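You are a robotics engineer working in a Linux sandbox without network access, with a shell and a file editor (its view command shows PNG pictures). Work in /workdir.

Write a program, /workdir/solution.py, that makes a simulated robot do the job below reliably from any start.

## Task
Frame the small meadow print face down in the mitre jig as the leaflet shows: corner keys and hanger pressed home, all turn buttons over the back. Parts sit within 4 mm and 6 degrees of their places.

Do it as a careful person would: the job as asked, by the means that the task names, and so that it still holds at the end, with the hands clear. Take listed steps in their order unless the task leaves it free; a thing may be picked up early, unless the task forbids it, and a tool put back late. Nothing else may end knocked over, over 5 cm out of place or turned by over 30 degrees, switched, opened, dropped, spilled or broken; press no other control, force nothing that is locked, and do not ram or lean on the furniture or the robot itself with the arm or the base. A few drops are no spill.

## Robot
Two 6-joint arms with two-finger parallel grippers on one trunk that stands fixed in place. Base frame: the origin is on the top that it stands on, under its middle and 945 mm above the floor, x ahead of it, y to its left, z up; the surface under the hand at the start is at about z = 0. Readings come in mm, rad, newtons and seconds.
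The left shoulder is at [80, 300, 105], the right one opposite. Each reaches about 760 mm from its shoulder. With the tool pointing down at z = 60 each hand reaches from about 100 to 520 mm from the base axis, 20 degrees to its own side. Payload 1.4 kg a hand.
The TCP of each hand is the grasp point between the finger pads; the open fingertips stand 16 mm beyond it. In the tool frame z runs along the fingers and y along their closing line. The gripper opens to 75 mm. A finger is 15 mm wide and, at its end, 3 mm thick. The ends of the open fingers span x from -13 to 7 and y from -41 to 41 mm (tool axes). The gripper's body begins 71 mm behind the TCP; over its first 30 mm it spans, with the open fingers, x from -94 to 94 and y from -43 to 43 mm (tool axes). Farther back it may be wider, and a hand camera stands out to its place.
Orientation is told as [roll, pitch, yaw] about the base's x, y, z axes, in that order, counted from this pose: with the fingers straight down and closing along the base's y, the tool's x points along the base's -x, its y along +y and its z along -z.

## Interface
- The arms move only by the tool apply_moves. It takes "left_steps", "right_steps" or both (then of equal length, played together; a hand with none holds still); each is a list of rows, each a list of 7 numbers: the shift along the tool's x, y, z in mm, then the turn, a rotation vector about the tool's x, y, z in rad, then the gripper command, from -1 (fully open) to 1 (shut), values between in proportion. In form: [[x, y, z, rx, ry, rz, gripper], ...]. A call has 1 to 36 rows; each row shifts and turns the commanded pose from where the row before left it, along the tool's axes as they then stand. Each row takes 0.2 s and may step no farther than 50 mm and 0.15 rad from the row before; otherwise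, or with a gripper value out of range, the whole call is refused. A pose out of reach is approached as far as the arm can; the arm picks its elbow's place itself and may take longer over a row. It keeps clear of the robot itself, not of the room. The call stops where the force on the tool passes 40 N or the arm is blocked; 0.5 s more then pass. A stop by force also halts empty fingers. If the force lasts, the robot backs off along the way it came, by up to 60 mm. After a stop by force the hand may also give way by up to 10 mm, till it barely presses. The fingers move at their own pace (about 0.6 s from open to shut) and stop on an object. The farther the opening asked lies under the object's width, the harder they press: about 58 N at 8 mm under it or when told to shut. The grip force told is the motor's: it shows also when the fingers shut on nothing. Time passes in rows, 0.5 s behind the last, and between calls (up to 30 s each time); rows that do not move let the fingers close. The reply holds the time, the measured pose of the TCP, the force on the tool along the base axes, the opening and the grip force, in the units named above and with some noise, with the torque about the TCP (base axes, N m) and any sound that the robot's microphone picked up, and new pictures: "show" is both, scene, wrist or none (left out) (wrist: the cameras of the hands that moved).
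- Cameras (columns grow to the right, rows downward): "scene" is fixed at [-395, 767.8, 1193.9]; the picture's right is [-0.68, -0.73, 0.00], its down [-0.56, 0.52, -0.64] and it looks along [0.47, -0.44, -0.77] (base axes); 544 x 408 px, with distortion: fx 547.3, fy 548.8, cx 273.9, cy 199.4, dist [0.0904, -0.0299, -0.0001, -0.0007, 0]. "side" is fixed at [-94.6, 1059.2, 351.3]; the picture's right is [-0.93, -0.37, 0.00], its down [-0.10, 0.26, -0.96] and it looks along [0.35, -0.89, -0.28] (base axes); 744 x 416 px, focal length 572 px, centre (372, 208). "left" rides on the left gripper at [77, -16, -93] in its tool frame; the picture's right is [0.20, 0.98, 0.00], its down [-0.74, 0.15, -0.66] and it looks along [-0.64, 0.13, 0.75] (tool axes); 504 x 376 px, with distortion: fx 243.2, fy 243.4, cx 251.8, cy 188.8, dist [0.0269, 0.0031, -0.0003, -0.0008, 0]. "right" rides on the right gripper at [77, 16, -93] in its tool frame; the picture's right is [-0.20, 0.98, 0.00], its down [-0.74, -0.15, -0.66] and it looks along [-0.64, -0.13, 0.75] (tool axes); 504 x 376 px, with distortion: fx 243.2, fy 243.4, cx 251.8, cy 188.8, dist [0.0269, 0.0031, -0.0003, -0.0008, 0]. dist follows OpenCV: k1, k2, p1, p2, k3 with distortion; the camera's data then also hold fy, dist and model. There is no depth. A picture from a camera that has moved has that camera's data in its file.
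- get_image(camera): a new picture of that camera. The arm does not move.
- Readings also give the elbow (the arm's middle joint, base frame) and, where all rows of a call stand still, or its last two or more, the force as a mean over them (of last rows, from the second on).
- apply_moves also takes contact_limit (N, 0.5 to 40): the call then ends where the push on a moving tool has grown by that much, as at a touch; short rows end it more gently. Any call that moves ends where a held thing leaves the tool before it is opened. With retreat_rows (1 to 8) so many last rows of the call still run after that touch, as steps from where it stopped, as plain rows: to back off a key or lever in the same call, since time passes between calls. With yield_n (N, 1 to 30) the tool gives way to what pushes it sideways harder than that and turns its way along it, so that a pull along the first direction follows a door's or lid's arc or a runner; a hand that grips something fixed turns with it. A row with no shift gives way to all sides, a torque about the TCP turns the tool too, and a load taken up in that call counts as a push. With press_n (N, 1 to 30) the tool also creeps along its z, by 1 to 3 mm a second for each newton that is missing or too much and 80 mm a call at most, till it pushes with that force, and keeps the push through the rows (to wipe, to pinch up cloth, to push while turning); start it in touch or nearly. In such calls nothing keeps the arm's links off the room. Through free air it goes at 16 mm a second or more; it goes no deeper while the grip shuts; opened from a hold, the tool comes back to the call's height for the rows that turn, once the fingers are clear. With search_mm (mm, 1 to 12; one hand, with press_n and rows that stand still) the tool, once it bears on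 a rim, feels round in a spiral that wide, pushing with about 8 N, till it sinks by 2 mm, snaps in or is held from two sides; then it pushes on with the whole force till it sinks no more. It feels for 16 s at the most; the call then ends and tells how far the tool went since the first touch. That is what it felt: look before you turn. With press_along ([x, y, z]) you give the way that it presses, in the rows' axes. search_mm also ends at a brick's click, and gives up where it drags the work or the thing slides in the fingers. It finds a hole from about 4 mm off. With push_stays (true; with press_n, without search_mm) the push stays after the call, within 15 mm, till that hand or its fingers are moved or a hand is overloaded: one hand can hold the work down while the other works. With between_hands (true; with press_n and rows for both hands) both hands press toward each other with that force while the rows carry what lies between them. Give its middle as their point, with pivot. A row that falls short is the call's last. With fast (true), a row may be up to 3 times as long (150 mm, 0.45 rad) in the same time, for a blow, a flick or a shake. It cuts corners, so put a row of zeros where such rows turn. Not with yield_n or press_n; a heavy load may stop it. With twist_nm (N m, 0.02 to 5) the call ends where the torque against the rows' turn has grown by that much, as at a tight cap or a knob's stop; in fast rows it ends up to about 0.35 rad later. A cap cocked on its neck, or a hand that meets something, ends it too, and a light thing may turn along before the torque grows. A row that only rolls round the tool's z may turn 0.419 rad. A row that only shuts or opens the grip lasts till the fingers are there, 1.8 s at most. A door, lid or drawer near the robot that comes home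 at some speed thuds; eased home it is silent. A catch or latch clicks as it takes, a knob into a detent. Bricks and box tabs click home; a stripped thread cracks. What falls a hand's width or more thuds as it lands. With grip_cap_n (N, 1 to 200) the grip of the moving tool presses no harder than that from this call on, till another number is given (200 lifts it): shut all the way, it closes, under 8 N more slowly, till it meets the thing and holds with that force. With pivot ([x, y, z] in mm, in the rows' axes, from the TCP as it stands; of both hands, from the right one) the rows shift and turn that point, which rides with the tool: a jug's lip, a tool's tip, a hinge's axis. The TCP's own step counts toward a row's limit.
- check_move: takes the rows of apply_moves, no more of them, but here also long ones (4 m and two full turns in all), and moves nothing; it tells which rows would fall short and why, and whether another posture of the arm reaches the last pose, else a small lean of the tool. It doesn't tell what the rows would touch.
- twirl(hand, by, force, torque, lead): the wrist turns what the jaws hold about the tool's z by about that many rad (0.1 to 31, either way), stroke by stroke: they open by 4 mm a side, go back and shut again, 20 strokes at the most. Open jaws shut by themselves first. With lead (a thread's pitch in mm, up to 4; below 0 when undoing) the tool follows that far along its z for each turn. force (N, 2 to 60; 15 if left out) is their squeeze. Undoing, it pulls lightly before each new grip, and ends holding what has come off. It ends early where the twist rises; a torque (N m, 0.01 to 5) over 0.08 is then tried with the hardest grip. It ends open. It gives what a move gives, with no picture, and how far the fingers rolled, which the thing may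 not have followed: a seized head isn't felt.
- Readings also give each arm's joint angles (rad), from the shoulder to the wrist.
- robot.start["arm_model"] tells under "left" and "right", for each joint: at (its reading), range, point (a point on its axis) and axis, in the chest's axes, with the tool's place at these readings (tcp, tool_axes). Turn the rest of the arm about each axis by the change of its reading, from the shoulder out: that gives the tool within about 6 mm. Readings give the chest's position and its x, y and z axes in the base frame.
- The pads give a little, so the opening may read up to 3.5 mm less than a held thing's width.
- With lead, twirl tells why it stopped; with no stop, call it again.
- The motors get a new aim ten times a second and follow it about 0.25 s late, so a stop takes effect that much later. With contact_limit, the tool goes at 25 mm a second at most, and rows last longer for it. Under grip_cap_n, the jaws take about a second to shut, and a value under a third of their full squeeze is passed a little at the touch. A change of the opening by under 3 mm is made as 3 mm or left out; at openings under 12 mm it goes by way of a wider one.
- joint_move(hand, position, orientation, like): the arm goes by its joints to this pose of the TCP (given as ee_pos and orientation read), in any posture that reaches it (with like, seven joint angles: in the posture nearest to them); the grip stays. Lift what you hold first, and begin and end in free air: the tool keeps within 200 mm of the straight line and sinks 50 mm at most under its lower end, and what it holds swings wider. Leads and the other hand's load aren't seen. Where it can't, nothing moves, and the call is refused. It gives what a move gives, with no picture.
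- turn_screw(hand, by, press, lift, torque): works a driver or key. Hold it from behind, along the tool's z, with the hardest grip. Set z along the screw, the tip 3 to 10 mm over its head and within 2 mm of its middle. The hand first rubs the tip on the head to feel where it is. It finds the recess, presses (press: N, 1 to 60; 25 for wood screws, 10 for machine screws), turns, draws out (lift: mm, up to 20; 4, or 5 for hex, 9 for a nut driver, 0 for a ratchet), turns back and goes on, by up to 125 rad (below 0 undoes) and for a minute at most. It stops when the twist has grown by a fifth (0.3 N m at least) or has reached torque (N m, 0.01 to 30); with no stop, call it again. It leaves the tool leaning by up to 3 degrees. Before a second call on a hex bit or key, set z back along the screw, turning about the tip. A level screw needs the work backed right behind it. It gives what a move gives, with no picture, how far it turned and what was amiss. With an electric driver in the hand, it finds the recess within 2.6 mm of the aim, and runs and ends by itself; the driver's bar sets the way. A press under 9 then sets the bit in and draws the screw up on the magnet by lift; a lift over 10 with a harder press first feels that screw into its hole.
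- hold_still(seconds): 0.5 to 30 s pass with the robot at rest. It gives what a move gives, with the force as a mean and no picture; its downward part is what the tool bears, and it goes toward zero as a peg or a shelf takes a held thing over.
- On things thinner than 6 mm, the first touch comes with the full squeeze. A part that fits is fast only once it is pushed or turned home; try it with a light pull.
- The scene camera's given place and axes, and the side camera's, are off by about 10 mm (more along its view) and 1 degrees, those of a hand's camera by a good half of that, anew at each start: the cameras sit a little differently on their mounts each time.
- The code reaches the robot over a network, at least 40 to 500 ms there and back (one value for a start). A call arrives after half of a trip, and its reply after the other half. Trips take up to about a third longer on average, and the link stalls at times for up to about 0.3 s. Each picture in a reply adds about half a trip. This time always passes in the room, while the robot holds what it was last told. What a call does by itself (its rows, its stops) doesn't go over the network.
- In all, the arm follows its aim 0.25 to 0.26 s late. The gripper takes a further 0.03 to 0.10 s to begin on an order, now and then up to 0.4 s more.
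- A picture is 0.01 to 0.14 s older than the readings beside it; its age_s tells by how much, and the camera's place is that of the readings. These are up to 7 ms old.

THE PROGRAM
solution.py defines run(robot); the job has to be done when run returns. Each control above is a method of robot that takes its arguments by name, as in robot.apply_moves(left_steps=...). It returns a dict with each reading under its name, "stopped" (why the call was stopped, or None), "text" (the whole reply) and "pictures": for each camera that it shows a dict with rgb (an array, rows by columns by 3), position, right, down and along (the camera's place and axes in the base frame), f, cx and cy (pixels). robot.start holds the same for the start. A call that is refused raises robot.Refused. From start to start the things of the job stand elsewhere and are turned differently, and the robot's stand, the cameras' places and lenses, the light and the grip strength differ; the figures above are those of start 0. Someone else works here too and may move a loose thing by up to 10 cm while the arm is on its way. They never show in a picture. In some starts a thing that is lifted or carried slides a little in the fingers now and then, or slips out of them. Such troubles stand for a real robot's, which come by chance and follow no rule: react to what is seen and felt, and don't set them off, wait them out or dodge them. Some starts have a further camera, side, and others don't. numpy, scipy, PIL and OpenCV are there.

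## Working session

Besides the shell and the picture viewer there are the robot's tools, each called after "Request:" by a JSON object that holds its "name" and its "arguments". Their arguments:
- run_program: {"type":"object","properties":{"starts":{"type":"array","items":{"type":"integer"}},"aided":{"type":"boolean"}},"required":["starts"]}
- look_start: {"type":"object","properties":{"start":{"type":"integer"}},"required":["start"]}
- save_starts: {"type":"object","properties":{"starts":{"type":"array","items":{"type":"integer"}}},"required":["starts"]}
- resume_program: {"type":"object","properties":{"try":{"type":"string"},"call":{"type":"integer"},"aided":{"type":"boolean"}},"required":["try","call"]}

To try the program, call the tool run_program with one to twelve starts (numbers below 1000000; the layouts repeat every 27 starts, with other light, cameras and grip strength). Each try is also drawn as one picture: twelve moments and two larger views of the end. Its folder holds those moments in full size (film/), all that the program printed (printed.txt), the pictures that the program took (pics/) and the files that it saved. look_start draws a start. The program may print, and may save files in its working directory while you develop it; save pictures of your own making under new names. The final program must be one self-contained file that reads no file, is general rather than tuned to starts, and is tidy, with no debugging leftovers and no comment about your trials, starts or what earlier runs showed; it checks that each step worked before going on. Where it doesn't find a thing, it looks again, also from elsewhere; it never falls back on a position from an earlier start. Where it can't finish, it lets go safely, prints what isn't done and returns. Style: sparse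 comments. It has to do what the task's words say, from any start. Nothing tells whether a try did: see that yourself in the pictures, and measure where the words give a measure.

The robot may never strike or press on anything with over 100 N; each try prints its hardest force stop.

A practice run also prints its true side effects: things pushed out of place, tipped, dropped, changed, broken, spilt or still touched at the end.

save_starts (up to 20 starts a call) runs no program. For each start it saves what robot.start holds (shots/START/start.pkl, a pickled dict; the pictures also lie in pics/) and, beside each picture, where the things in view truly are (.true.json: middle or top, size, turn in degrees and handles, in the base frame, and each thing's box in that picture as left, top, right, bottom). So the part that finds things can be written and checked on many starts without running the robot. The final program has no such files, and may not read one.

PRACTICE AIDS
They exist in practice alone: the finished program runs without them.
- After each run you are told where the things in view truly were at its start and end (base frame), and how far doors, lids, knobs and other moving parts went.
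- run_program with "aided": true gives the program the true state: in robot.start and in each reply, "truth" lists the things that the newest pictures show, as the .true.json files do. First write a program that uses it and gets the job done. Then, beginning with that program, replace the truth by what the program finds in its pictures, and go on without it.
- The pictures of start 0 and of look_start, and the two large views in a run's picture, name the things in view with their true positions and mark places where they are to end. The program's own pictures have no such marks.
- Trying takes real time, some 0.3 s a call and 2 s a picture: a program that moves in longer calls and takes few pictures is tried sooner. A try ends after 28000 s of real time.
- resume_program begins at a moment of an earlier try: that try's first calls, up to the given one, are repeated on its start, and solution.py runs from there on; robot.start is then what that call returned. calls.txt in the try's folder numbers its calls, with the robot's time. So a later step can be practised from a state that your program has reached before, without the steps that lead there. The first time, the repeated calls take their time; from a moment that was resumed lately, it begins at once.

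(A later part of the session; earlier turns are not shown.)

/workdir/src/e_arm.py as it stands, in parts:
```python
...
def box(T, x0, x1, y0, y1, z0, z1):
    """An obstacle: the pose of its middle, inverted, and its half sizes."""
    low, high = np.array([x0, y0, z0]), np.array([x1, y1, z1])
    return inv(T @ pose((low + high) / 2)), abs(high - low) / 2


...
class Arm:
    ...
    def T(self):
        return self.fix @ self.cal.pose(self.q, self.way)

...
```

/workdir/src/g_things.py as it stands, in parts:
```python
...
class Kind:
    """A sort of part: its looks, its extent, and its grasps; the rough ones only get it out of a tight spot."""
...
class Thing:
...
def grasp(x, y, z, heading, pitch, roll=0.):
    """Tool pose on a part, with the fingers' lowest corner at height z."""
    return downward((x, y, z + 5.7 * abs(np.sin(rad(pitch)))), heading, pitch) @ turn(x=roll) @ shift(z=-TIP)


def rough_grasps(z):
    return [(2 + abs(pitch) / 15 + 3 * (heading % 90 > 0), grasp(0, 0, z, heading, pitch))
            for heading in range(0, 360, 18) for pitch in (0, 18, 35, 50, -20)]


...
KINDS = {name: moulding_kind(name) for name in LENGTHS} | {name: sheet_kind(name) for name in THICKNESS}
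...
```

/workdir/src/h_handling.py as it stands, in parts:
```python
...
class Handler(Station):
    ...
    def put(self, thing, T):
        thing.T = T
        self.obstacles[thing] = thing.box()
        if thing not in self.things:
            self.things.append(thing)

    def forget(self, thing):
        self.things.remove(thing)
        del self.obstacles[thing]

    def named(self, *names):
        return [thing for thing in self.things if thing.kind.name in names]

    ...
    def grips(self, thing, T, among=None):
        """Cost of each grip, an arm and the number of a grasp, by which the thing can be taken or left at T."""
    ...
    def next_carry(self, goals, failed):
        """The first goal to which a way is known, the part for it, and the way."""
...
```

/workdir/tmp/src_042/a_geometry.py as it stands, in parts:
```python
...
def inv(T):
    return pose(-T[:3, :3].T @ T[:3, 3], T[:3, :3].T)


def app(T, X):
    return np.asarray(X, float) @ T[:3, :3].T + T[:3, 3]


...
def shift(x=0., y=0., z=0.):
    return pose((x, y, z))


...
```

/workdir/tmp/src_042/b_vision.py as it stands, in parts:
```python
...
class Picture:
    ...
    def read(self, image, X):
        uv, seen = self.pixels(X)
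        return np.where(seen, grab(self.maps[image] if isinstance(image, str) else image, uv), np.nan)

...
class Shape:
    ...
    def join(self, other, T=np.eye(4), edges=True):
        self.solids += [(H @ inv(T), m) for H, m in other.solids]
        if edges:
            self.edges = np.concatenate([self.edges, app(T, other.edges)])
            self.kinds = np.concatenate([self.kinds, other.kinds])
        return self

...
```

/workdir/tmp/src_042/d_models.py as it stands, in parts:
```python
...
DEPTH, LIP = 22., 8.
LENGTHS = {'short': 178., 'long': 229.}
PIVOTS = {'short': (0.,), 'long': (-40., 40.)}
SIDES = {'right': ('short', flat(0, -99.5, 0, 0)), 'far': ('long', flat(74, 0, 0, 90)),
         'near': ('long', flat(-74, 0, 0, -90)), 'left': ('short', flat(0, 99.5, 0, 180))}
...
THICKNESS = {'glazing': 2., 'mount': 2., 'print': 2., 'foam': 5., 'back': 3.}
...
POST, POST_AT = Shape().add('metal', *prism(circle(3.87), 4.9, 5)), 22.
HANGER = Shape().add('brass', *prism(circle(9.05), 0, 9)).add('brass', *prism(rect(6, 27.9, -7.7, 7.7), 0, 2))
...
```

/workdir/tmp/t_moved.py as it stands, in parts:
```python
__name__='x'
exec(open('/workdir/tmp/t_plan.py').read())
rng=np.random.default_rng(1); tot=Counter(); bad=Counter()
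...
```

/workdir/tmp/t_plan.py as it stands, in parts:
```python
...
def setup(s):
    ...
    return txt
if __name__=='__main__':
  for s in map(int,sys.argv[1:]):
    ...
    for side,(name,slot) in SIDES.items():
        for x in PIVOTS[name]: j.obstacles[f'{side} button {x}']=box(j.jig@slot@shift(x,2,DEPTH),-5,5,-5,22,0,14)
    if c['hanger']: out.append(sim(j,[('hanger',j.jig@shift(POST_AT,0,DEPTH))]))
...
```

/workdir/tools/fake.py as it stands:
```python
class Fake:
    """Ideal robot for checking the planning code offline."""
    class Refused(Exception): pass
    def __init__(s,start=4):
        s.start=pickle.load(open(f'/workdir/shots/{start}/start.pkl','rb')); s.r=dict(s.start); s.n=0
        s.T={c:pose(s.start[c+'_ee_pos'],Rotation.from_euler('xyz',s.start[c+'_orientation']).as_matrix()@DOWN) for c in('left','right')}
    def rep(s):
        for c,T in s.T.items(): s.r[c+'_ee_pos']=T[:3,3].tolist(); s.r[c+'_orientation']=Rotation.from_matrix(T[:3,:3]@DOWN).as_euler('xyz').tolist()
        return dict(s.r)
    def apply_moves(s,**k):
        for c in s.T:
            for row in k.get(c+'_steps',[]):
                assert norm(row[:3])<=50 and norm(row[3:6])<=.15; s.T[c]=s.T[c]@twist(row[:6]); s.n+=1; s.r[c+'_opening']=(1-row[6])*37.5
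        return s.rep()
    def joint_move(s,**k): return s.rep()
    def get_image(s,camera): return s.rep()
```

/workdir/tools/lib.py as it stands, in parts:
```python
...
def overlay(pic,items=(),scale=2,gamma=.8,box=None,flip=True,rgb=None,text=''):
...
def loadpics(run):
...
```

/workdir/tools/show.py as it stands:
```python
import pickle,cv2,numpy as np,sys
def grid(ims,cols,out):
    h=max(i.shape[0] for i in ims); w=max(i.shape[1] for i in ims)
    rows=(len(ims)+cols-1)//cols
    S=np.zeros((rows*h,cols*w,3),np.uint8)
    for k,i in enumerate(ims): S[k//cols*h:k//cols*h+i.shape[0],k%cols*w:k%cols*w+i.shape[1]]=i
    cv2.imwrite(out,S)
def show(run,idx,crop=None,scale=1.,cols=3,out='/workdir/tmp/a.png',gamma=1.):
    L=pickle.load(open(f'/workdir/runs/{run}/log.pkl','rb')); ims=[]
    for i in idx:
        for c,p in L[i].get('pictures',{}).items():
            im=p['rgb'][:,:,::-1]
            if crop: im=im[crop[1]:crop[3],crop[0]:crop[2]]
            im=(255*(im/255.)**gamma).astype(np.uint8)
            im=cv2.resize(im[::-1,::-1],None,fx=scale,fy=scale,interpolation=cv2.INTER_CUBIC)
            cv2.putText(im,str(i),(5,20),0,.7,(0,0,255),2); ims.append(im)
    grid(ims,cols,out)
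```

View /workdir/runs/047_start108/film.png

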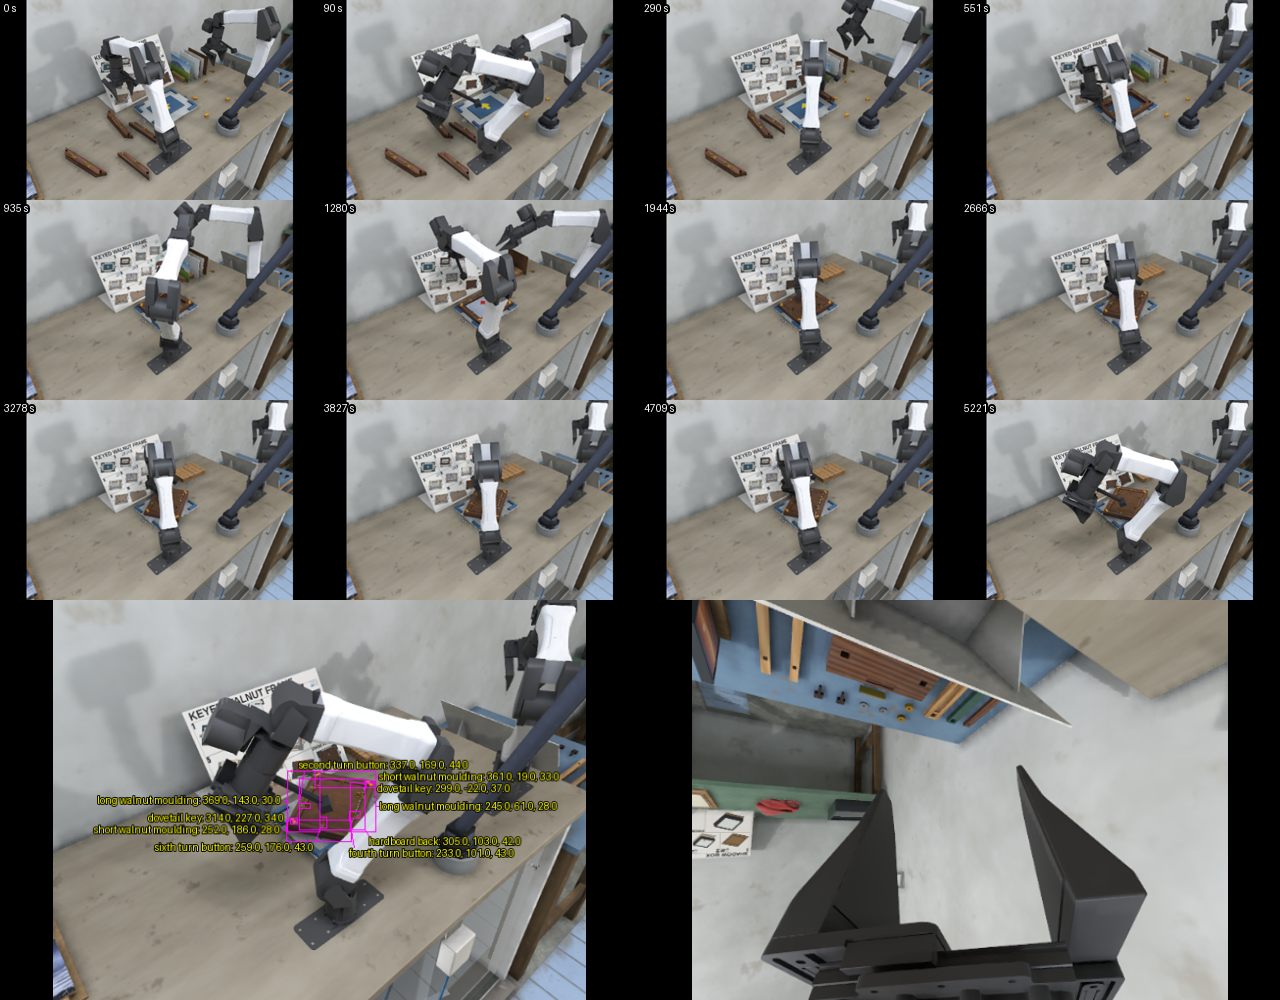

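```bash
cd /workdir && rm -f tmp/a.png && cat > tmp/v.py <<'E'
exec(open('/workdir/tools/lib.py').read())
P=loadpics('047_start108')
ims=[]
for i in (125,126,128,129,130,131,132,133,134):
    p=P[i]
    c=app(p.T@inv(p.mount),(0,0,12)) if i<133 else np.array([322,115,36.])
    ims.append(overlay(p,scale=3,gamma=.7,box=(c,65),text=i))
grid(ims,3,'/workdir/tmp/a.png')
E
python tmp/v.py
```

```text
(no output)
```

View /workdir/tmp/a.png

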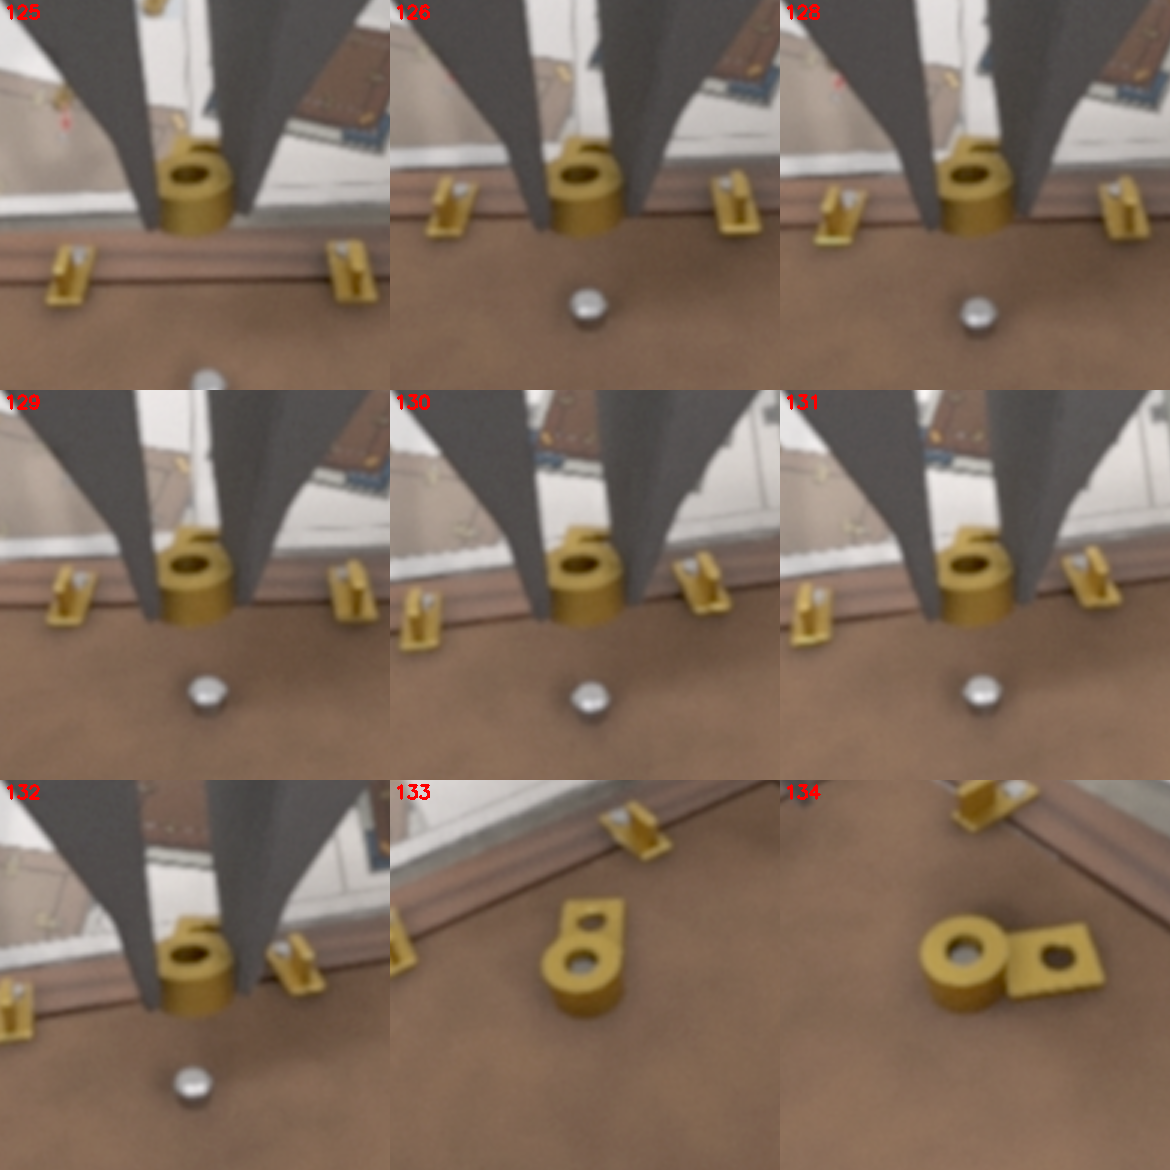

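```bash
cd /workdir && cat > tmp/s.py <<'E'
import glob,re
for f in sorted(glob.glob('runs/0[2-9]*/log.txt')):
    L=open(f).read().split('\n'); k=[i for i,l in enumerate(L) if 'plan hanger' in l]
    if not k: continue
    out=[]; dips=0
    for l in L[k[0]:]:
        w=re.sub(r'[\[\]]',' ',l).split()
        if len(w)<3: continue
        if w[2]=='plan': out.append('|%s%s%s'%(w[8][0],w[9],'*' if w[-1]=='True' else ''))
        if w[2]=='hold': out.append('%s:%.1f'%(w[4],float(w[-1])))
        if w[2]=='dip': dips+=1
        if w[2]=='hanger': out.append('=> %s %s'%(w[3],w[-1]))
        if w[2]=='TROUBLE': out.append('T')
    print(f.split('/')[1],dips,' '.join(out)[:150])
E
python tmp/s.py
```

```text
022_start10 0 |r5 T |l1* T |r2* T |r5 |r2* 11:0.0 10:0.0 12:0.0 12:-0.0 13:0.0 => does post') => does post
023_start10 0 |r2* T |r2* 41:-0.9 => True 7.37
024_start2 0 |r0* 69:0.6 65:-1.0 63:-0.1 => 2.61 0.82 => False 0.76 |r0*
028_start19 2 |r0* 64:0.4 64:0.0 => False 0.38 => False -3.19 T |r15* 57:-4.9 63:0.5 => True 0.99
028_start26 1 |l4* 61:1.7 57:-0.8 => False -2.21 => True -2.25
028_start4 1 |r0* 65:2.0 63:-0.3 => False 0.39 => True 0.23
028_start5 1 |r15* 67:1.1 61:0.7 => True 3.15
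029_start12 2 |l29* 86:-10.2 99:0.1 100:0.3 => True 1.54
029_start25 1 |r0* 67:0.8 70:-0.1 => True 0.82
029_start3 1 |r119 45:1.3 |l0* 70:0.6 66:0.3 => True -0.16
029_start7 12 |r2* 40:-0.7 40:-0.1 39:-0.2 38:-0.4 38:0.0 40:-0.1 41:-0.3 39:0.1 40:0.1 40:0.0 40:-0.2 40:-0.1 40:-0.0 => True 2.49
029_start9 1 |r5 82:0.3 |r0* 65:-1.7 65:0.4 => True 1.67
034_start1 1 |r0* 64:-0.8 65:0.3 => True 1.05
034_start29 1 |r0* 78:1.2 81:-0.3 => True 0.42
034_start37 1 |r2* 53:-1.1 56:-0.1 => True 1.42
034_start41 5 |r9* 103:-1.3 96:0.4 92:-0.1 96:-0.2 100:-0.1 99:0.0 => True -0.86
034_start43 1 |r24* 85:2.2 85:0.5 => True 0.6
034_start6 1 |r0* 79:-0.5 76:-0.3 => True 0.16
034_start8 2 |r6 100:1.4 |r0* 79:-0.3 76:-0.2 78:-0.1 => True 0.55
038_start27 1 |r12* 40:-22.7 40:-0.4 => True 7.8 => sits askew') => sits askew => sits askew') => sits askew
038_start41 1 |r9* 105:-0.2 100:-0.6 => True -0.3
038_start42 1 |r0* 58:-0.4 58:-0.3 => True 0.89
038_start71 1 |r0* 39:25.9 41:4.1 => True -6.26 => sits askew') => sits askew => sits askew') => sits askew
038_start72 2 |r2* 52:0.2 50:-0.0 55:0.5 => True 0.84
038_start74 1 |r24* 84:2.2 85:0.6 => True -1.95
038_start75 0 |r49 39:-15.4
042_start27 6 |r12* T |r2* 46:-1.7 43:-1.0 41:1.0 47:-0.1 43:0.0 44:-0.3 42:0.2 => True 2.05
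042_start31 1 |r0* 66:-0.7 73:1.0 => True 0.88
042_start32 4 |r0* 30:8.2 34:6.7 24:13.3 30:-15.0 T |r15* 44:2.8 44:0.5 => True 1.37
042_start34 1 |r2* 53:-0.9 54:-0.5 => True 1.27
042_start50 4 |r24* 82:3.3 83:0.6 86:1.6 82:1.0 83:0.3 => True 0.98
042_start65 1 |r24* 86:8.5 T 76:-0.3 |r2* 54:0.7 57:-0.5 => True 1.25
042_start71 1 |r0* 76:0.2 76:-0.7 => True 0.99
046_start100 1 |r0* 71:0.9 78:-0.4 => True 0.3
046_start106 1 |r0* 66:0.8 63:-0.4 => True 0.94
046_start51 1 |r15* 56:-1.1 59:-0.2 => True 1.92
046_start75 1 |r49 61:-16.6 |r0* 61:1.1 64:-1.9 => True 1.19
046_start83 2 |r0* 80:0.3 74:-0.1 82:0.2 => True 0.74
046_start84 1 |r119 89:16.1 |l0* 57:0.1 70:-1.1 => True -0.11
046_start90 1 |r20 81:-1.9 |r0* 62:-1.3 64:0.1 => True 1.58
046_start93 1 |l15* T |l29* 86:-0.7 96:-0.3 => True -0.7
046_start94 1 |r5 102:1.2 |r0* 78:-0.5 76:-0.3 => True -0.23
047_start107 1 |l4* 55:0.4 56:0.7 => True -0.56
047_start108 93 |r20 T |r12* 31:0.3 30:-0.3 30:-0.2 31:-0.1 34:11.2 34:0.6 34:3.0 31:11.7 T |l0* 77:0.1 79:0.3 77:-0.8 76:-0.1 77:-0.2 78:-0.2 78:-0.1 75:-0.4 T 75:0.
047_start109 1 |r0* 67:-0.3 72:-0.3 => True 0.57
047_start110 1 |r0* 69:1.4 73:-0.3 => True 0.27
047_start111 1 |r119 93:14.2 |l0* 69:1.1 74:-0.7 => True -0.43
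047_start112 1 |r0* 61:0.9 60:-0.4 => True 0.67
047_start113 4 |r0* 32:-17.8 24:15.2 => False 4.58 T |r15* T |r10* |r10* 34:17.5 30:-0.1 32:-1.7 => False -0.25 => False -2.19 T |r1* T |r24* 78:0.8 78:0.2 => True -
047_start114 4 |r0* 64:0.1 68:-0.4 67:0.1 66:-0.1 68:0.2 => True 0.67
047_start115 1 |r2* 59:-1.1 61:0.3 => True 0.38
047_start116 3 |r26 102:5.1 |r0* 72:-0.9 77:-0.1 77:-0.3 74:0.2 => True 0.57
```

```bash
cd /workdir && n=$(grep -n "CHECKPOINT turn_buttons" runs/047_start113/log.txt | cut -d: -f1); sed -n "$n,+100p" runs/047_start113/log.txt | grep -v "anchor\|button" | cut -c1-150
```

```text
[871 p117] plan hanger [ 278.93 -463.23    0.  ] 2.06 right 0 [321.97 -84.42  34.  ] -0.07 True
[874 p118] refit 0.66 70 [-7.52 -0.15 -0.63 -0.05  0.04  0.65]
[878 p119] refit 0.64 67 [ 0.42  1.13 -1.23 -0.01  0.51 -4.89]
[882 p119] grip 14.7 [-0.03  0.72  0.91 -0.25 -0.06  0.11]
[886 p120] hold 0.65 32 [  1.06  -0.53   0.02   0.06   0.47 -17.82]
[886 p120] post 1.0 32 [-1.28 -1.22  0.    0.    0.    0.  ]
[890 p120] offset [ 0.14  0.63 -0.82  0.01 -0.04  0.04] [ 2.   1.  -0.9]
[892 p121] hold 0.53 24 [-6.3  -1.48 -0.13  0.05 -0.73 15.15]
[892 p121] post 1.0 32 [-0.97 -0.92  0.    0.    0.    0.  ]
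[907 p121] dip 14 [-0.31  0.13  0.  ] 4.71
[908 p121] dipped [-0.11  0.31  0.  ] -0.71 [ 0.83 19.1  -1.25  0.57  1.1  -4.44] [-5.8 -4.1  0.4]
[909 p121] offset [ 0.55  0.13  3.53 -0.11  0.06 -0.08] [2.7 1.3 4.8]
[911 p121] offset [ 2.04  2.4  -2.    0.5  -0.43  0.07] [-0.5  0.6 -0.1]
[912 p121] push 12.0 [4.4 1.8 8.4] [317.6  -84.72  31.74] False
[913 p121] push 20.0 [ 5.1  1.8 13. ] [317.5  -84.61  31.36] False
[914 p121] push 24.17 [ 5.   2.4 15.1] [317.49 -84.46  30.78] False
[915 p121] push 27.17 [ 4.7  2.1 15.3] [317.42 -84.32  30.6 ] False
[916 p121] push 30.17 [ 3.6  1.1 18. ] [317.31 -84.1   30.42] False
[925 p123] refit 0.6 137 [  2.46  -0.66  -2.66   1.47 -22.23   4.58]
[925 p123] hanger False [  2.46  -0.66  -2.66   1.47 -22.23   4.58]
[925 p123] TROUBLE not home
[925 p123] plan hanger [323.45 -86.01  31.34] 3.03 right 15 [321.97 -84.42  34.  ] -0.07 True
[928 p124] refit 0.54 51 [-0.45 -0.18 -0.01 -0.02 -0.16 -0.99]
[928 p124] TROUBLE the hanger is gone
[931 p125] plan hanger [319.83 -83.92  34.  ] 3.14 right 10 [321.97 -84.42  34.  ] -0.07 True
[934 p126] refit 0.56 57 [-1.44 -2.51 -1.84 -0.03  0.45 13.53]
[934 p126] plan hanger [318.   -86.16  33.08] 3.13 right 10 [321.97 -84.42  34.  ] -0.07 True
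[937 p127] refit 0.62 56 [ 0.86 -0.52 -1.21 -0.04  0.17 -1.48]
[941 p128] refit 0.59 55 [-0.28  0.12 -2.24 -0.    0.86  0.76]
[946 p128] grip 14.7 [ 0.11 -0.17  0.76  0.25  0.25  0.22]
[950 p129] hold 0.63 34 [ 0.93  0.2  -0.45 -0.02  0.23 17.49]
[950 p129] post 1.0 32 [-2.85 -1.75  0.    0.    0.    0.  ]
[951 p129] offset [-0.92  0.86  0.45 -0.31  0.01  0.33] [-0.2 -0.6 -0.9]
[953 p130] hold 0.55 30 [ 0.38 -0.23 -0.11  0.02  0.97 -0.1 ]
[953 p130] post 1.0 30 [-2.54 -1.26  0.    0.    0.    0.  ]
[957 p130] dip 3 [ 0.16 -0.19  0.  ] 5.07
[958 p130] dipped [-0.07 -0.56  0.  ] -1.28 [ 0.1  19.83  2.51 -0.34 -1.12 -0.48] [-1.7 -0.3  1.7]
[959 p130] offset [-0.01 -0.17  2.71  0.1  -0.27  0.24] [2.1 2.1 6.2]
[961 p130] offset [ 0.53  0.64  2.38  0.49 -0.21  0.26] [-0.7  0.6  3.5]
[963 p130] offset [ 0.36  0.07 -1.63  0.06  0.03  0.02] [-0.5  0.1 -2.5]
[965 p131] hold 0.59 32 [-4.43  0.25  0.57 -0.02 -0.48 -1.74]
[965 p131] post 1.0 32 [-2.79 -0.23  0.    0.    0.    0.  ]
[969 p131] dip 3 [ 0.07 -0.03  0.  ] 4.7
[970 p131] dipped [0.8  0.24 0.  ] -1.05 [ 0.59 18.57  0.9  -3.32 -2.03  0.2 ] [-1.6 -0.5  4.8]
[971 p131] offset [ 0.53  0.69  2.74  0.1  -0.17  0.24] [2.9 2.4 7.4]
[973 p131] offset [ 2.19  1.03 -2.17  0.15 -0.27  0.25] [ 0.  -0.7  1.4]
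[974 p131] push 12.0 [3.8 2.2 8.7] [319.52 -83.51  31.12] False
[975 p131] push 19.75 [ 4.3  1.9 11.9] [319.48 -83.57  30.74] False
[976 p131] push 24.83 [ 4.5  2.8 14.6] [319.09 -83.35  30.46] False
[977 p131] push 27.83 [ 4.9  1.5 15.2] [318.96 -83.08  30.16] False
[978 p131] push 30.83 [ 3.2  1.  15.9] [318.52 -82.64  30.  ] False
[979 p131] push 33.83 [ 2.6  1.8 18.3] [318.61 -82.38  29.95] False
[988 p133] refit 0.6 138 [  3.06  -1.07  -3.7    2.03 -25.31  -0.25]
[988 p133] hanger False [  3.06  -1.07  -3.7    2.03 -25.31  -0.25]
[995 p134] tips [-0.49 -0.16  0.27  0.1   0.02 -0.07] [-3.3 -2.8 -0.3]
[996 p134] push 12.0 [2.2 0.6 6.4] [322.07 -83.66  37.44] False
[997 p134] push 24.0 [ 4.8  4.5 12.2] [322.2  -83.56  36.64] False
[998 p134] push 36.0 [ 3.2  3.9 17.2] [322.11 -83.6   35.5 ] False
[999 p134] push 46.67 [ 2.7  2.  21.9] [321.97 -83.6   34.66] False
[1000 p134] push 53.42 [ 2.1  2.1 25.7] [321.11 -84.28  33.45] False
[1001 p134] push 57.0 [ 2.9  2.1 26.4] [320.82 -84.38  32.95] False
[1002 p134] push 60.0 [ 1.8  1.7 28.1] [320.8  -84.22  32.78] False
[1003 p134] push 63.0 [ 1.2  0.7 27.7] [320.87 -84.17  32.72] False
[1004 p134] push 66.0 [ 1.2  0.6 28.8] [321.   -84.1   32.52] False
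[1005 p134] push 69.0 [ 1.9  1.2 31. ] [321.19 -83.94  31.8 ] False
[1014 p136] refit 0.59 120 [ 1.38  0.1  -0.1  -3.94 -4.65 -0.99]
[1014 p136] hanger False [  4.35  -0.99  -3.19  -1.64 -29.91  -2.19]
[1014 p136] TROUBLE not home
[1014 p136] plan hanger [324.77 -85.99  30.81] 3.39 right 1 [321.97 -84.42  34.  ] -0.07 True
[1017 p137] refit 0.64 67 [-0.38 -0.94 -1.88 -0.04  0.51  1.98]
[1021 p138] refit 0.62 58 [ 0.66  0.57  0.35 -0.05  0.4   0.23]
[1029 p138] TROUBLE the hanger was missed
[1032 p139] plan hanger [343.48 -83.88  34.  ] 10.7 right 24 [321.97 -84.42  34.  ] -0.07 True
[1035 p140] refit 0.99 103 [-0.27 -0.25 -0.55 -0.09  0.04  0.93]
[1039 p141] refit 0.98 107 [-0.11  0.37 -0.92 -0.07  0.06 -0.2 ]
[1042 p141] grip 16.3 [ 0.29 -0.83 -0.57  0.04  0.15  0.06]
[1046 p142] hold 0.79 78 [ 0.1  -0.3  -0.57  0.02  0.22  0.77]
```

```bash
cd /workdir && for r in runs/047_start1{07,09,10,11,12,13,14,15,16}; do echo $r; grep "TROUBLE\|REFUSED\|shove \|dragged" $r/log.txt | cut -c1-110 | head -12; done
```

```text
runs/047_start107
[150 p31] TROUBLE not home
[182 p35] TROUBLE not home
[193 p36] TROUBLE something slipped out of the left hand
runs/047_start109
[617 p85] shove [ 15.75 152.58  25.57] [ 2.3 -2.6 -0.1]
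[619 p85] shove [ 14.32 109.77  24.7 ] [-1.   1.1 -1.9]
[621 p85] shove [ 15.16 100.86  20.37] [-0.1 -1.   1. ]
[623 p85] shove [16.07 91.18 20.25] [-2.3  1.6  1.1]
[636 p87] dragged [-5.26 -4.78 10.41 -0.06 -0.04 -0.12] [-2.4  4.  -1.6]
runs/047_start110
[97 p25] TROUBLE the short was missed
[589 p85] shove [ 13.91 151.55  24.36] [-1.6  0.7  0. ]
[591 p85] shove [ 14.67 110.4   24.29] [ 0.2 -0.2 -2.5]
[594 p85] shove [ 15.63 100.12  20.97] [-2.1  3.1 -0.3]
[595 p85] shove [16.06 90.95 20.88] [-2.3  3.   0.4]
runs/047_start111
[145 p31] TROUBLE not home
runs/047_start112
runs/047_start113
[925 p123] TROUBLE not home
[928 p124] TROUBLE the hanger is gone
[1014 p136] TROUBLE not home
[1029 p138] TROUBLE the hanger was missed
runs/047_start114
runs/047_start115
runs/047_start116
```

```bash
cd /workdir && rm -f tmp/a.png && cat > tmp/v.py <<'E'
exec(open('/workdir/tools/lib.py').read())
P=loadpics('047_start113')
ims=[]
for i,c in ((117,(279,-469,4)),(118,(279,-469,4)),(119,(279,-469,4)),(120,None),(121,None),(122,(322,-85,36)),(123,(322,-85,36)),(127,(322,-85,36)),(129,None),(132,(322,-85,36)),(136,(322,-85,36)),(140,(335,-85,36))):
    p=P[i]
    c=app(p.T@inv(p.mount),(0,0,12)) if c is None else np.array(c,float)
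    ims.append(overlay(p,scale=2.5,gamma=.7,box=(c,65),text=i))
grid(ims,4,'/workdir/tmp/a.png')
E
python tmp/v.py; n=$(grep -n "CHECKPOINT turn_buttons" runs/047_start113/log.txt | cut -d: -f1); grep -n "hanger\|patch" runs/047_start113/log.txt | head -5 | cut -c1-150
```

```text
70:[262 p50] patch [ 371.39 -558.51    7.  ]
324:[871 p117] plan hanger [ 278.93 -463.23    0.  ] 2.06 right 0 [321.97 -84.42  34.  ] -0.07 True
348:[925 p123] hanger False [  2.46  -0.66  -2.66   1.47 -22.23   4.58]
350:[925 p123] plan hanger [323.45 -86.01  31.34] 3.03 right 15 [321.97 -84.42  34.  ] -0.07 True
353:[928 p124] TROUBLE the hanger is gone
```

View /workdir/tmp/a.png

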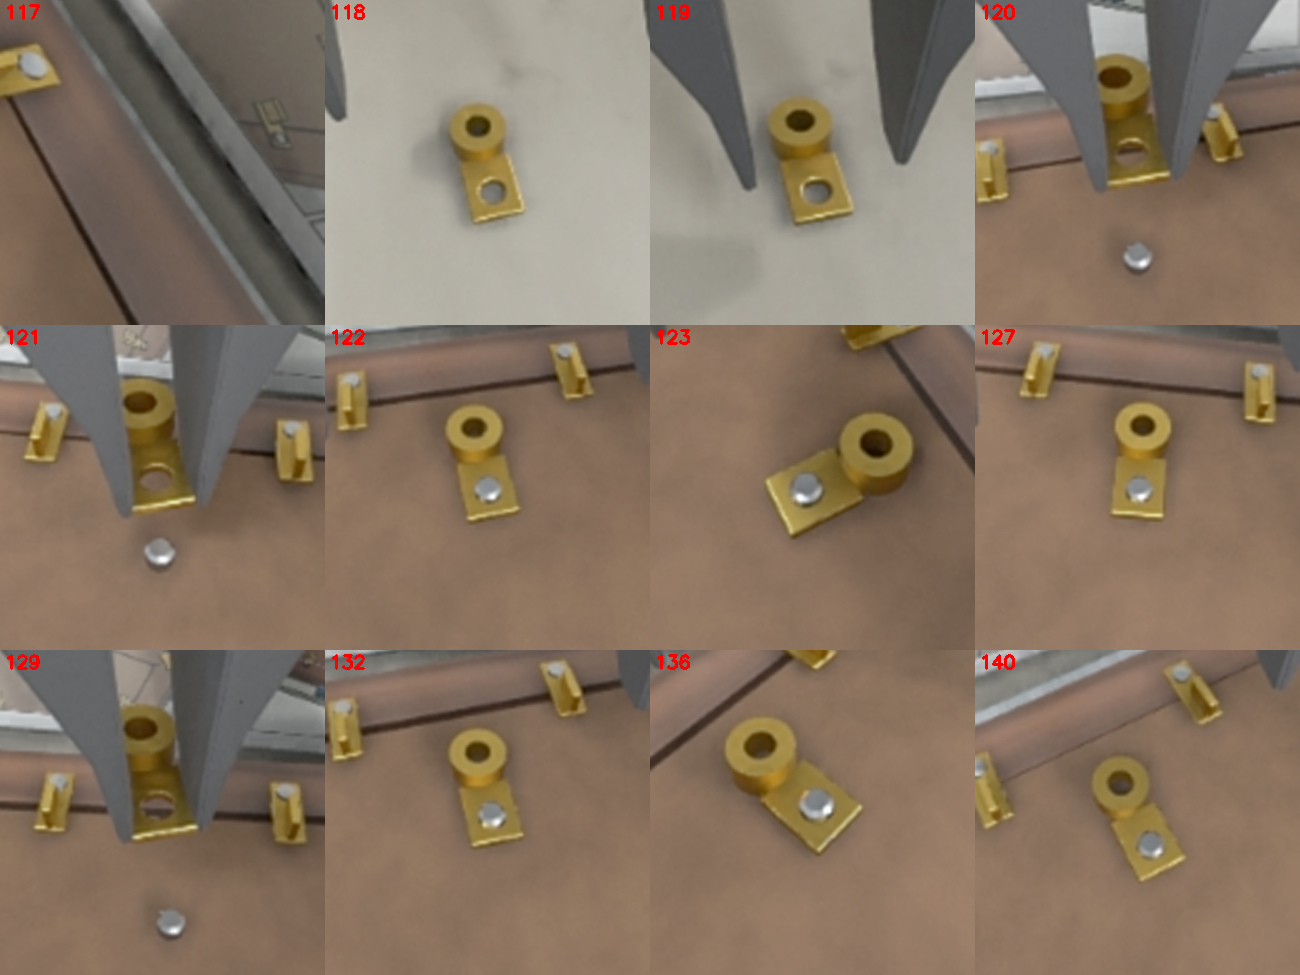

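```bash
cd /workdir && for r in 038_start71 042_start32 038_start27 029_start12 042_start65; do echo $r; n=$(grep -n "plan hanger" runs/$r/log.txt | head -1 | cut -d: -f1); sed -n "$n,+60p" runs/$r/log.txt | grep  "plan\|refit\|grip\|hold\|hanger\|TROUBLE\|snap" | cut -c1-120 | head -12; done; echo; for f in runs/04[2-7]*/log.txt; do n=$(grep -n "plan hanger" $f | head -1 | cut -d: -f1); [ -n "$n" ] && sed -n "$n,\$p" $f | grep -B1 -A1 "'snap'" | awk '{printf "%s ", $3} END {print ""}'; done | sort | uniq -c
```

```text
038_start71
[949 p122] plan hanger [ 353.64 -249.04    0.  ] 2.0 right 0 [321.68 -85.46  34.  ] -0.09 True
[952 p123] refit 0.97 102 [-0.19  0.07  1.08  0.03 -0.52 -0.13]
[955 p124] refit 0.99 106 [-0.35  0.04  0.54  0.01 -0.55 -0.07]
[959 p124] grip 16.8 [ 1.23 -1.17  1.74  0.05  0.05  0.07]
[963 p125] hold 0.83 39 [-1.01 -0.02  1.28 -0.01 -0.03 25.87]
[966 p126] hold 0.87 41 [ 0.16  0.09  0.21 -0.01 -0.1   4.14]
[973 p126] ODD apply_moves {} {'heard': 'snap'}
[982 p128] refit 0.59 123 [ 0.78  0.36 -0.39 -0.56 -1.05 -6.26]
[982 p128] hanger True [ 0.78  0.36 -0.39 -0.56 -1.05 -6.26]
  File "solution.py", line 2077, in mount_hanger
    raise Failed('the hanger sits askew')
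<run_path>.Failed: the hanger sits askew
042_start32
[862 p123] plan hanger [ 280.67 -462.07    0.  ] 2.05 right 0 [321.82 -84.66  34.  ] -0.14 True
[866 p124] refit 0.62 64 [ 0.56 -1.41  0.44 -0.02 -0.04  4.61]
[870 p125] refit 0.56 60 [-6.96  0.56 -1.46 -0.04  0.21 -0.71]
[874 p125] grip 14.8 [ 0.27 -0.17  0.62  0.14  0.02  0.72]
[878 p126] hold 0.59 30 [-1.09 -0.36 -0.85  0.04 -0.2   8.16]
[881 p127] hold 0.77 34 [-0.1   0.03 -0.29 -0.02 -0.25  6.69]
[897 p128] hold 0.69 24 [-1.68 -0.18 -0.57 -0.01  0.09 13.27]
[912 p129] hold 0.67 30 [ -0.02  -0.74  -0.06   0.04   0.34 -15.02]
[931 p131] refit 0.43 94 [  3.69  -2.12  -4.5   -6.2  -14.37  -1.26]
[931 p131] TROUBLE the hanger is not where it was put
[934 p132] plan hanger [341.3 -91.6  34. ] 5.15 right 15 [321.82 -84.66  34.  ] -0.14 True
[938 p133] refit 0.88 91 [-1.68 -0.64  0.33 -0.06 -0.46 -3.91]
038_start27
[1102 p151] plan hanger [ 374.81 -362.51    0.  ] 8.94 right 12 [321.97 114.77  34.  ] 0.16 True
[1105 p152] refit 1.0 104 [ 1.03  0.51  1.49  0.06 -0.9   1.64]
[1108 p153] refit 0.99 95 [-0.58 -0.05  1.12  0.05 -1.07 -0.17]
[1113 p153] grip 15.9 [ 0.44 -0.04  0.27 -0.1   0.27  0.3 ]
[1118 p154] hold 0.91 40 [ -0.24  -0.72   0.87  -0.02  -0.11 -22.72]
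[1122 p155] hold 0.91 40 [-0.15  0.01 -0.08 -0.01 -0.22 -0.43]
[1132 p155] ODD apply_moves {} {'heard': 'snap'}
[1141 p157] refit 0.59 126 [ 1.28  2.   -1.21 -0.51 -0.09  7.8 ]
[1141 p157] hanger True [ 1.28  2.   -1.21 -0.51 -0.09  7.8 ]
  File "solution.py", line 2077, in mount_hanger
    raise Failed('the hanger sits askew')
<run_path>.Failed: the hanger sits askew
029_start12
[904 p116] plan hanger [244.09 -47.81   0.  ] 7.42 left 29 [322.28 115.01  34.  ] 0.14 True
[907 p117] refit 0.96 118 [-0.21 -0.01  1.64 -0.1   0.08  1.34]
[910 p118] refit 0.97 115 [ 0.42  0.1   1.21 -0.2   0.02 -0.47]
[919 p118] grip 15.6 [-0.51  0.06  0.17  0.03  0.27  0.37]
[923 p119] hold 0.8 86 [  0.32   0.1    0.34  -0.02   0.1  -10.19]
[927 p120] hold 0.92 99 [ 0.13  0.11  0.49 -0.03  0.14  0.14]
[952 p121] hold 0.93 100 [ 0.11  0.06  0.22 -0.02  0.16  0.33]
[977 p121] ODD apply_moves {} {'heard': 'snap'}
[986 p123] refit 0.96 216 [ 1.02 -1.76 -2.45 -2.04 -1.65  1.54]
[986 p123] hanger True [ 1.02 -1.76 -2.45 -2.04 -1.65  1.54]
[987 p123] CHECKPOINT mount_hanger t 1730.0
042_start65
[827 p118] plan hanger [ 227.62 -117.37    0.  ] 7.86 right 24 [321.75 115.    34.  ] 0.01 True
[830 p119] refit 0.97 104 [ 0.34 -0.56  1.6   0.02 -0.12 -1.09]
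[834 p120] refit 0.95 108 [-0.09 -0.29  1.12  0.11 -0.01 -0.37]
[838 p120] grip 15.7 [ 0.6   1.22 -2.25 -1.01  0.03 -0.72]
[844 p121] hold 0.8 86 [-0.36 -0.4  -1.07  0.03 -0.06  8.53]
[844 p121] TROUBLE the right arm cannot reach
[847 p122] hold 0.72 76 [-0.2  -0.09 -0.34  0.02  0.1  -0.33]
[851 p122] plan hanger [299.18  59.82  34.  ] 13.54 right 2 [321.75 115.    34.  ] 0.01 True
[854 p123] refit 0.98 105 [-0.98  0.15  0.25 -0.03 -0.61 -0.37]
[858 p124] refit 0.96 97 [ 0.02 -0.54  0.03  0.01 -0.73  0.1 ]
[865 p124] grip 16.7 [ 0.76 -0.21  0.45 -0.02  0.22  0.6 ]
[869 p125] hold 0.95 54 [-1.74 -0.13 -0.61 -0.08  1.07  0.67]

     26 push ODD push 
```

```bash
cd /workdir && rm -f tmp/a.png && cat > tmp/v.py <<'E'
exec(open('/workdir/tools/lib.py').read())
ims=[]
for run,items in (('038_start71',((124,(353,-249,4)),(125,None),(126,None),(127,(322,-85,36)))),('038_start27',((153,(375,-362,4)),(154,None),(155,None),(156,(322,115,36)))),('047_start112',())):
  P=loadpics(run)
  for i,c in items:
    p=P[i]
    c=app(p.T@inv(p.mount),(0,0,12)) if c is None else np.array(c,float)
    ims.append(overlay(p,scale=2.5,gamma=.7,box=(c,65),text=i))
grid(ims,4,'/workdir/tmp/a.png')
E
python tmp/v.py
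```

```text
(no output)
```

View /workdir/tmp/a.png

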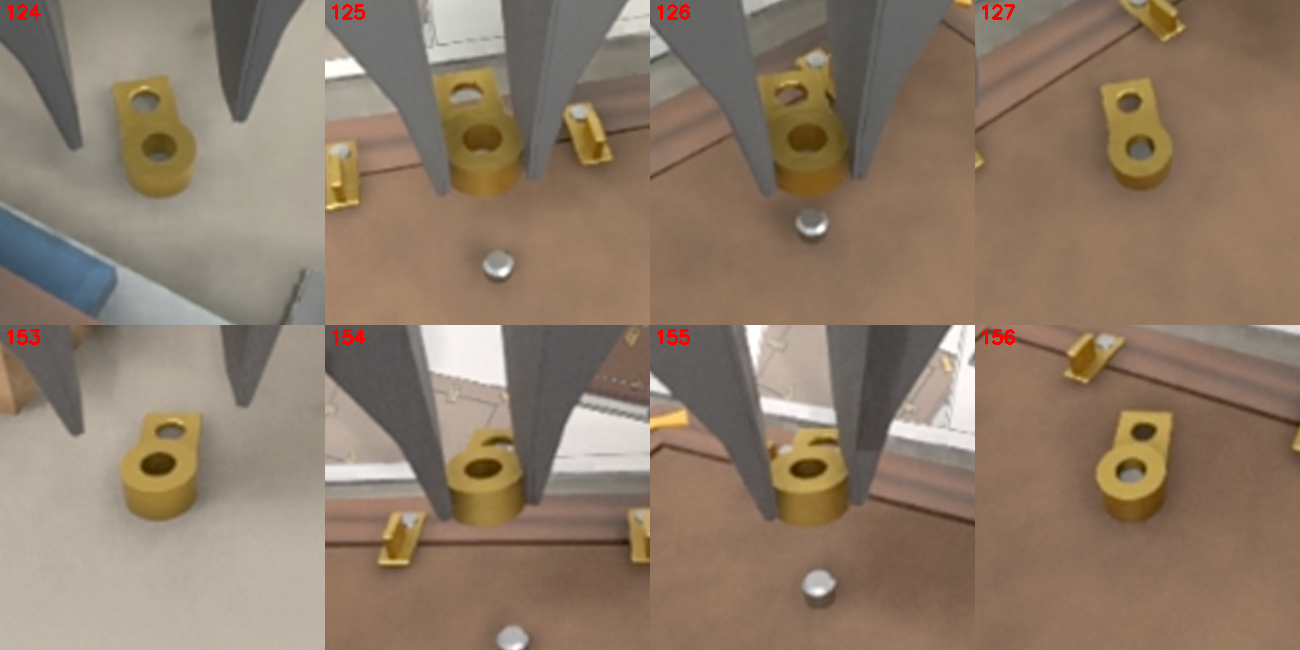

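```bash
cd /workdir && cat tmp/t_moved.py; cat > tmp/t_hang.py <<'E'
src=open('/workdir/tmp/t_plan.py').read().split("if __name__")[0]; exec(src)
K=KINDS['hanger']
KINDS['hanger']=Kind('hanger',HANGER,K.extent,K.balls,18.,[((p/12)**2,grasp(0,0,1,h,p)) for h in (0,180) for p in (0,10,20,30,-10)],rough_grasps(3))
for s in map(int,sys.argv[1:]):
    j=setup(s)
    for t in j.named(*LENGTHS,'key'): j.forget(t)
    for name,slot in SIDES.values(): t=Thing(KINDS[name],None); j.put(t,j.jig@slot); t.placed=True
    lv=LIP
    for name,th in THICKNESS.items():
        t=j.racked[name]; del j.racked[name]; j.put(t,j.jig@shift(z=lv)); t.placed=True; lv+=th; j.floor=lv
    for side,(name,slot) in SIDES.items():
        for x in PIVOTS[name]: j.obstacles[f'{side} button {x}']=box(j.jig@slot@shift(x,2,DEPTH),-5,5,-5,22,0,14)
    if not j.named('hanger'): continue
    goal=j.jig@shift(POST_AT,0,DEPTH); t=j.named('hanger')[0]
    if s<2: print({(a.name,i):round(c,1) for (a,i),c in j.grips(t,goal,list(itertools.product(j.arms,range(10)))).items()})
    out=[]
    for n in range(5):
        f=j.next_carry([('hanger',goal)],Counter())
        if not f: out.append('NOWAY'); break
        k,thing,((arm,i),T,last)=f; j.put(thing,T); out.append(f'{arm.name[0]}{i}')
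        if last: break
    print(s,j.jig[1,3],out,flush=True)
E
(python tmp/t_hang.py 0 1 2 3 4 5 6 7 8 9 11 12 > tmp/plan_a.txt 2>&1 &  python tmp/t_hang.py 13 14 15 16 17 18 19 20 21 23 24 25 26 > tmp/plan_b.txt 2>&1; wait); cat tmp/plan_a.txt tmp/plan_b.txt
```

```text
__name__='x'
exec(open('/workdir/tmp/t_plan.py').read())
rng=np.random.default_rng(1); tot=Counter(); bad=Counter()
for s in map(int,sys.argv[2:]):
    j=setup(s); ms=j.named(*LENGTHS)
    for phase in 0,1:
        if phase:
            for t in ms: j.forget(t)
            for name,slot in SIDES.values(): t=Thing(KINDS[name],None); j.put(t,j.jig@slot); t.placed=True
        for t in (j.named(*SMALL) if phase else ms):
            T0=t.T; n=0
            while n<int(sys.argv[1]):
                a,d=rng.uniform(0,6.28),rng.uniform(40,100)
                T=flat(T0[0,3]+d*np.cos(a),T0[1,3]+d*np.sin(a),0,yaw_of(T0)+rng.uniform(-30,30))
                B=moved(T,t.kind.balls)
                boxes=[b for k,b in j.obstacles.items() if k not in (t,'low','bench')]+[box(np.eye(4),15,105,y-100,y+100,0,20) for y in (300,-300)]
                if box_gaps(B,boxes).min()<3 or (norm(B[:,:2],axis=1)-B[:,3]).min()<60 or B[:,0].min()<0: continue
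                n+=1; j.put(t,T); k=t.kind.name; tot[k]+=1
                if not j.grips(t,T): bad[k]+=1; print(s,k,T[:2,3].round(),round(yaw_of(T)),'Jy',j.jig[1,3],'rack',j.rack[:2,3],flush=True)
            j.put(t,T0)
print(tot,bad)
{('left', 0): 1.0, ('left', 1): 1.7, ('left', 2): 3.8, ('left', 3): 7.2, ('left', 4): np.float64(2.1), ('right', 2): np.float64(4.0), ('right', 3): 7.2, ('right', 9): np.float64(6.0)}
0 115.0 ['r2']
{('left', 1): np.float64(2.3), ('left', 2): 3.8, ('left', 3): 7.2, ('right', 0): 1.0, ('right', 1): 1.7, ('right', 2): 3.8, ('right', 3): 7.2, ('right', 4): np.float64(2.3)}
1 -85.0 ['r0']
2 -85.0 ['r0']
3 115.0 ['r99', 'l0']
4 -85.0 ['r0']
5 -85.0 ['r5', 'r0']
6 -85.0 ['r0']
7 115.0 ['r2']
8 -85.0 ['r85', 'r0']
9 -85.0 ['r5', 'r0']
11 115.0 ['r9']
12 115.0 ['r2']
13 -85.0 ['r5', 'r0']
14 115.0 ['r9']
15 -85.0 ['r0']
16 115.0 ['r9']
17 -85.0 ['r0']
18 115.0 ['r2']
19 -85.0 ['r0']
20 -85.0 ['r5', 'r0']
21 -85.0 ['r29', 'r0']
23 115.0 ['r9']
24 -85.0 ['r0']
25 -85.0 ['r0']
26 115.0 ['l4']
```

```bash
cd /workdir && cat > tmp/s.py <<'E'
import glob,re,collections,numpy as np
D=collections.defaultdict(list)
for f in sorted(glob.glob('runs/04[2-7]*/log.txt')):
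    kind=None
    for l in open(f):
        w=re.sub(r'[\[\]]',' ',l).split()
        if len(w)<4: continue
        if w[2]=='plan': kind=w[3]; phase='pick'
        if w[2]=='grip': phase='after'
        if w[2]=='refit' and kind and not ('108' in f and kind=='hanger'): D[kind,phase].append((float(w[3]),f.split('/')[1][2:]+w[1]))
        if w[2]=='hold' and kind and not ('108' in f and kind=='hanger'): D[kind,'hold'].append((float(w[3]),f.split('/')[1][2:]+w[1]))
for k,v in sorted(D.items()):
    a=np.array([x[0] for x in v]); print(k,len(a),np.histogram(a,[0,.3,.5,.55,.6,.65,.7,.75,.8,.85,.9,1.01])[0],[x for x in v if .5<x[0]<.75][:9])
E
python tmp/s.py
```

```text
('hanger', 'after') 29 [ 0  1  0  1  2  0  0  0  0  0 25] [(0.6, '7_start113p123'), (0.6, '7_start113p133'), (0.59, '7_start113p136')]
('hanger', 'hold') 81 [ 0  0  1  3  1  6  1  3  9  9 48] [(0.59, '2_start32p126'), (0.69, '2_start32p128'), (0.67, '2_start32p129'), (0.72, '2_start65p122'), (0.69, '6_start84p132'), (0.66, '7_start107p122'), (0.68, '7_start107p123'), (0.65, '7_start113p120'), (0.53, '7_start113p121')]
('hanger', 'pick') 78 [ 0  0  1  4  6  1  0  0  0  4 62] [(0.62, '2_start32p124'), (0.56, '2_start32p125'), (0.62, '6_start93p122'), (0.57, '6_start93p123'), (0.66, '7_start113p118'), (0.64, '7_start113p119'), (0.54, '7_start113p124'), (0.56, '7_start113p126'), (0.62, '7_start113p127')]
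('key', 'hold') 278 [  1   1   0   1   2   3   4   2   3  11 250] [(0.74, '2_start31p54'), (0.59, '6_start83p60'), (0.64, '6_start83p61'), (0.73, '7_start107p75'), (0.61, '7_start108p54'), (0.7, '7_start110p58'), (0.7, '7_start110p59'), (0.67, '7_start116p58'), (0.67, '7_start116p59')]
('key', 'pick') 317 [  6   0   0   0   0   3   0   1   0  21 286] [(0.68, '6_start106p65'), (0.69, '6_start106p71'), (0.69, '6_start106p72')]
('long', 'after') 70 [ 0  0  0  0  1  0  5  6  8 23 27] [(0.71, '2_start53p45'), (0.71, '6_start106p38'), (0.73, '6_start84p39'), (0.73, '6_start84p43'), (0.61, '6_start94p35'), (0.71, '6_start94p49')]
('long', 'hold') 76 [ 0  0  0  0  0  3  2  4 14 15 38] [(0.69, '2_start27p32'), (0.74, '2_start27p36'), (0.67, '2_start31p31'), (0.74, '6_start51p35'), (0.65, '6_start84p41')]
('long', 'pick') 81 [ 2  0  0  0  0  0  1  3  2  2 71] [(0.74, '2_start34p38')]
('short', 'after') 61 [ 0  0  0  0  0  0  1  4  6 16 34] [(0.74, '2_start34p33')]
('short', 'hold') 94 [ 0  0  0  1  3  4 10 18 15 20 23] [(0.62, '2_start27p26'), (0.72, '2_start31p25'), (0.72, '2_start32p53'), (0.67, '2_start50p27'), (0.74, '2_start53p27'), (0.73, '2_start75p25'), (0.71, '5_start78p11'), (0.68, '6_start106p42'), (0.67, '6_start51p25')]
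('short', 'pick') 99 [ 1  1  0  0  0  1  4  2  4  8 78] [(0.69, '2_start27p25'), (0.71, '2_start75p40'), (0.72, '6_start75p42'), (0.72, '6_start94p50'), (0.73, '7_start114p31')]
```

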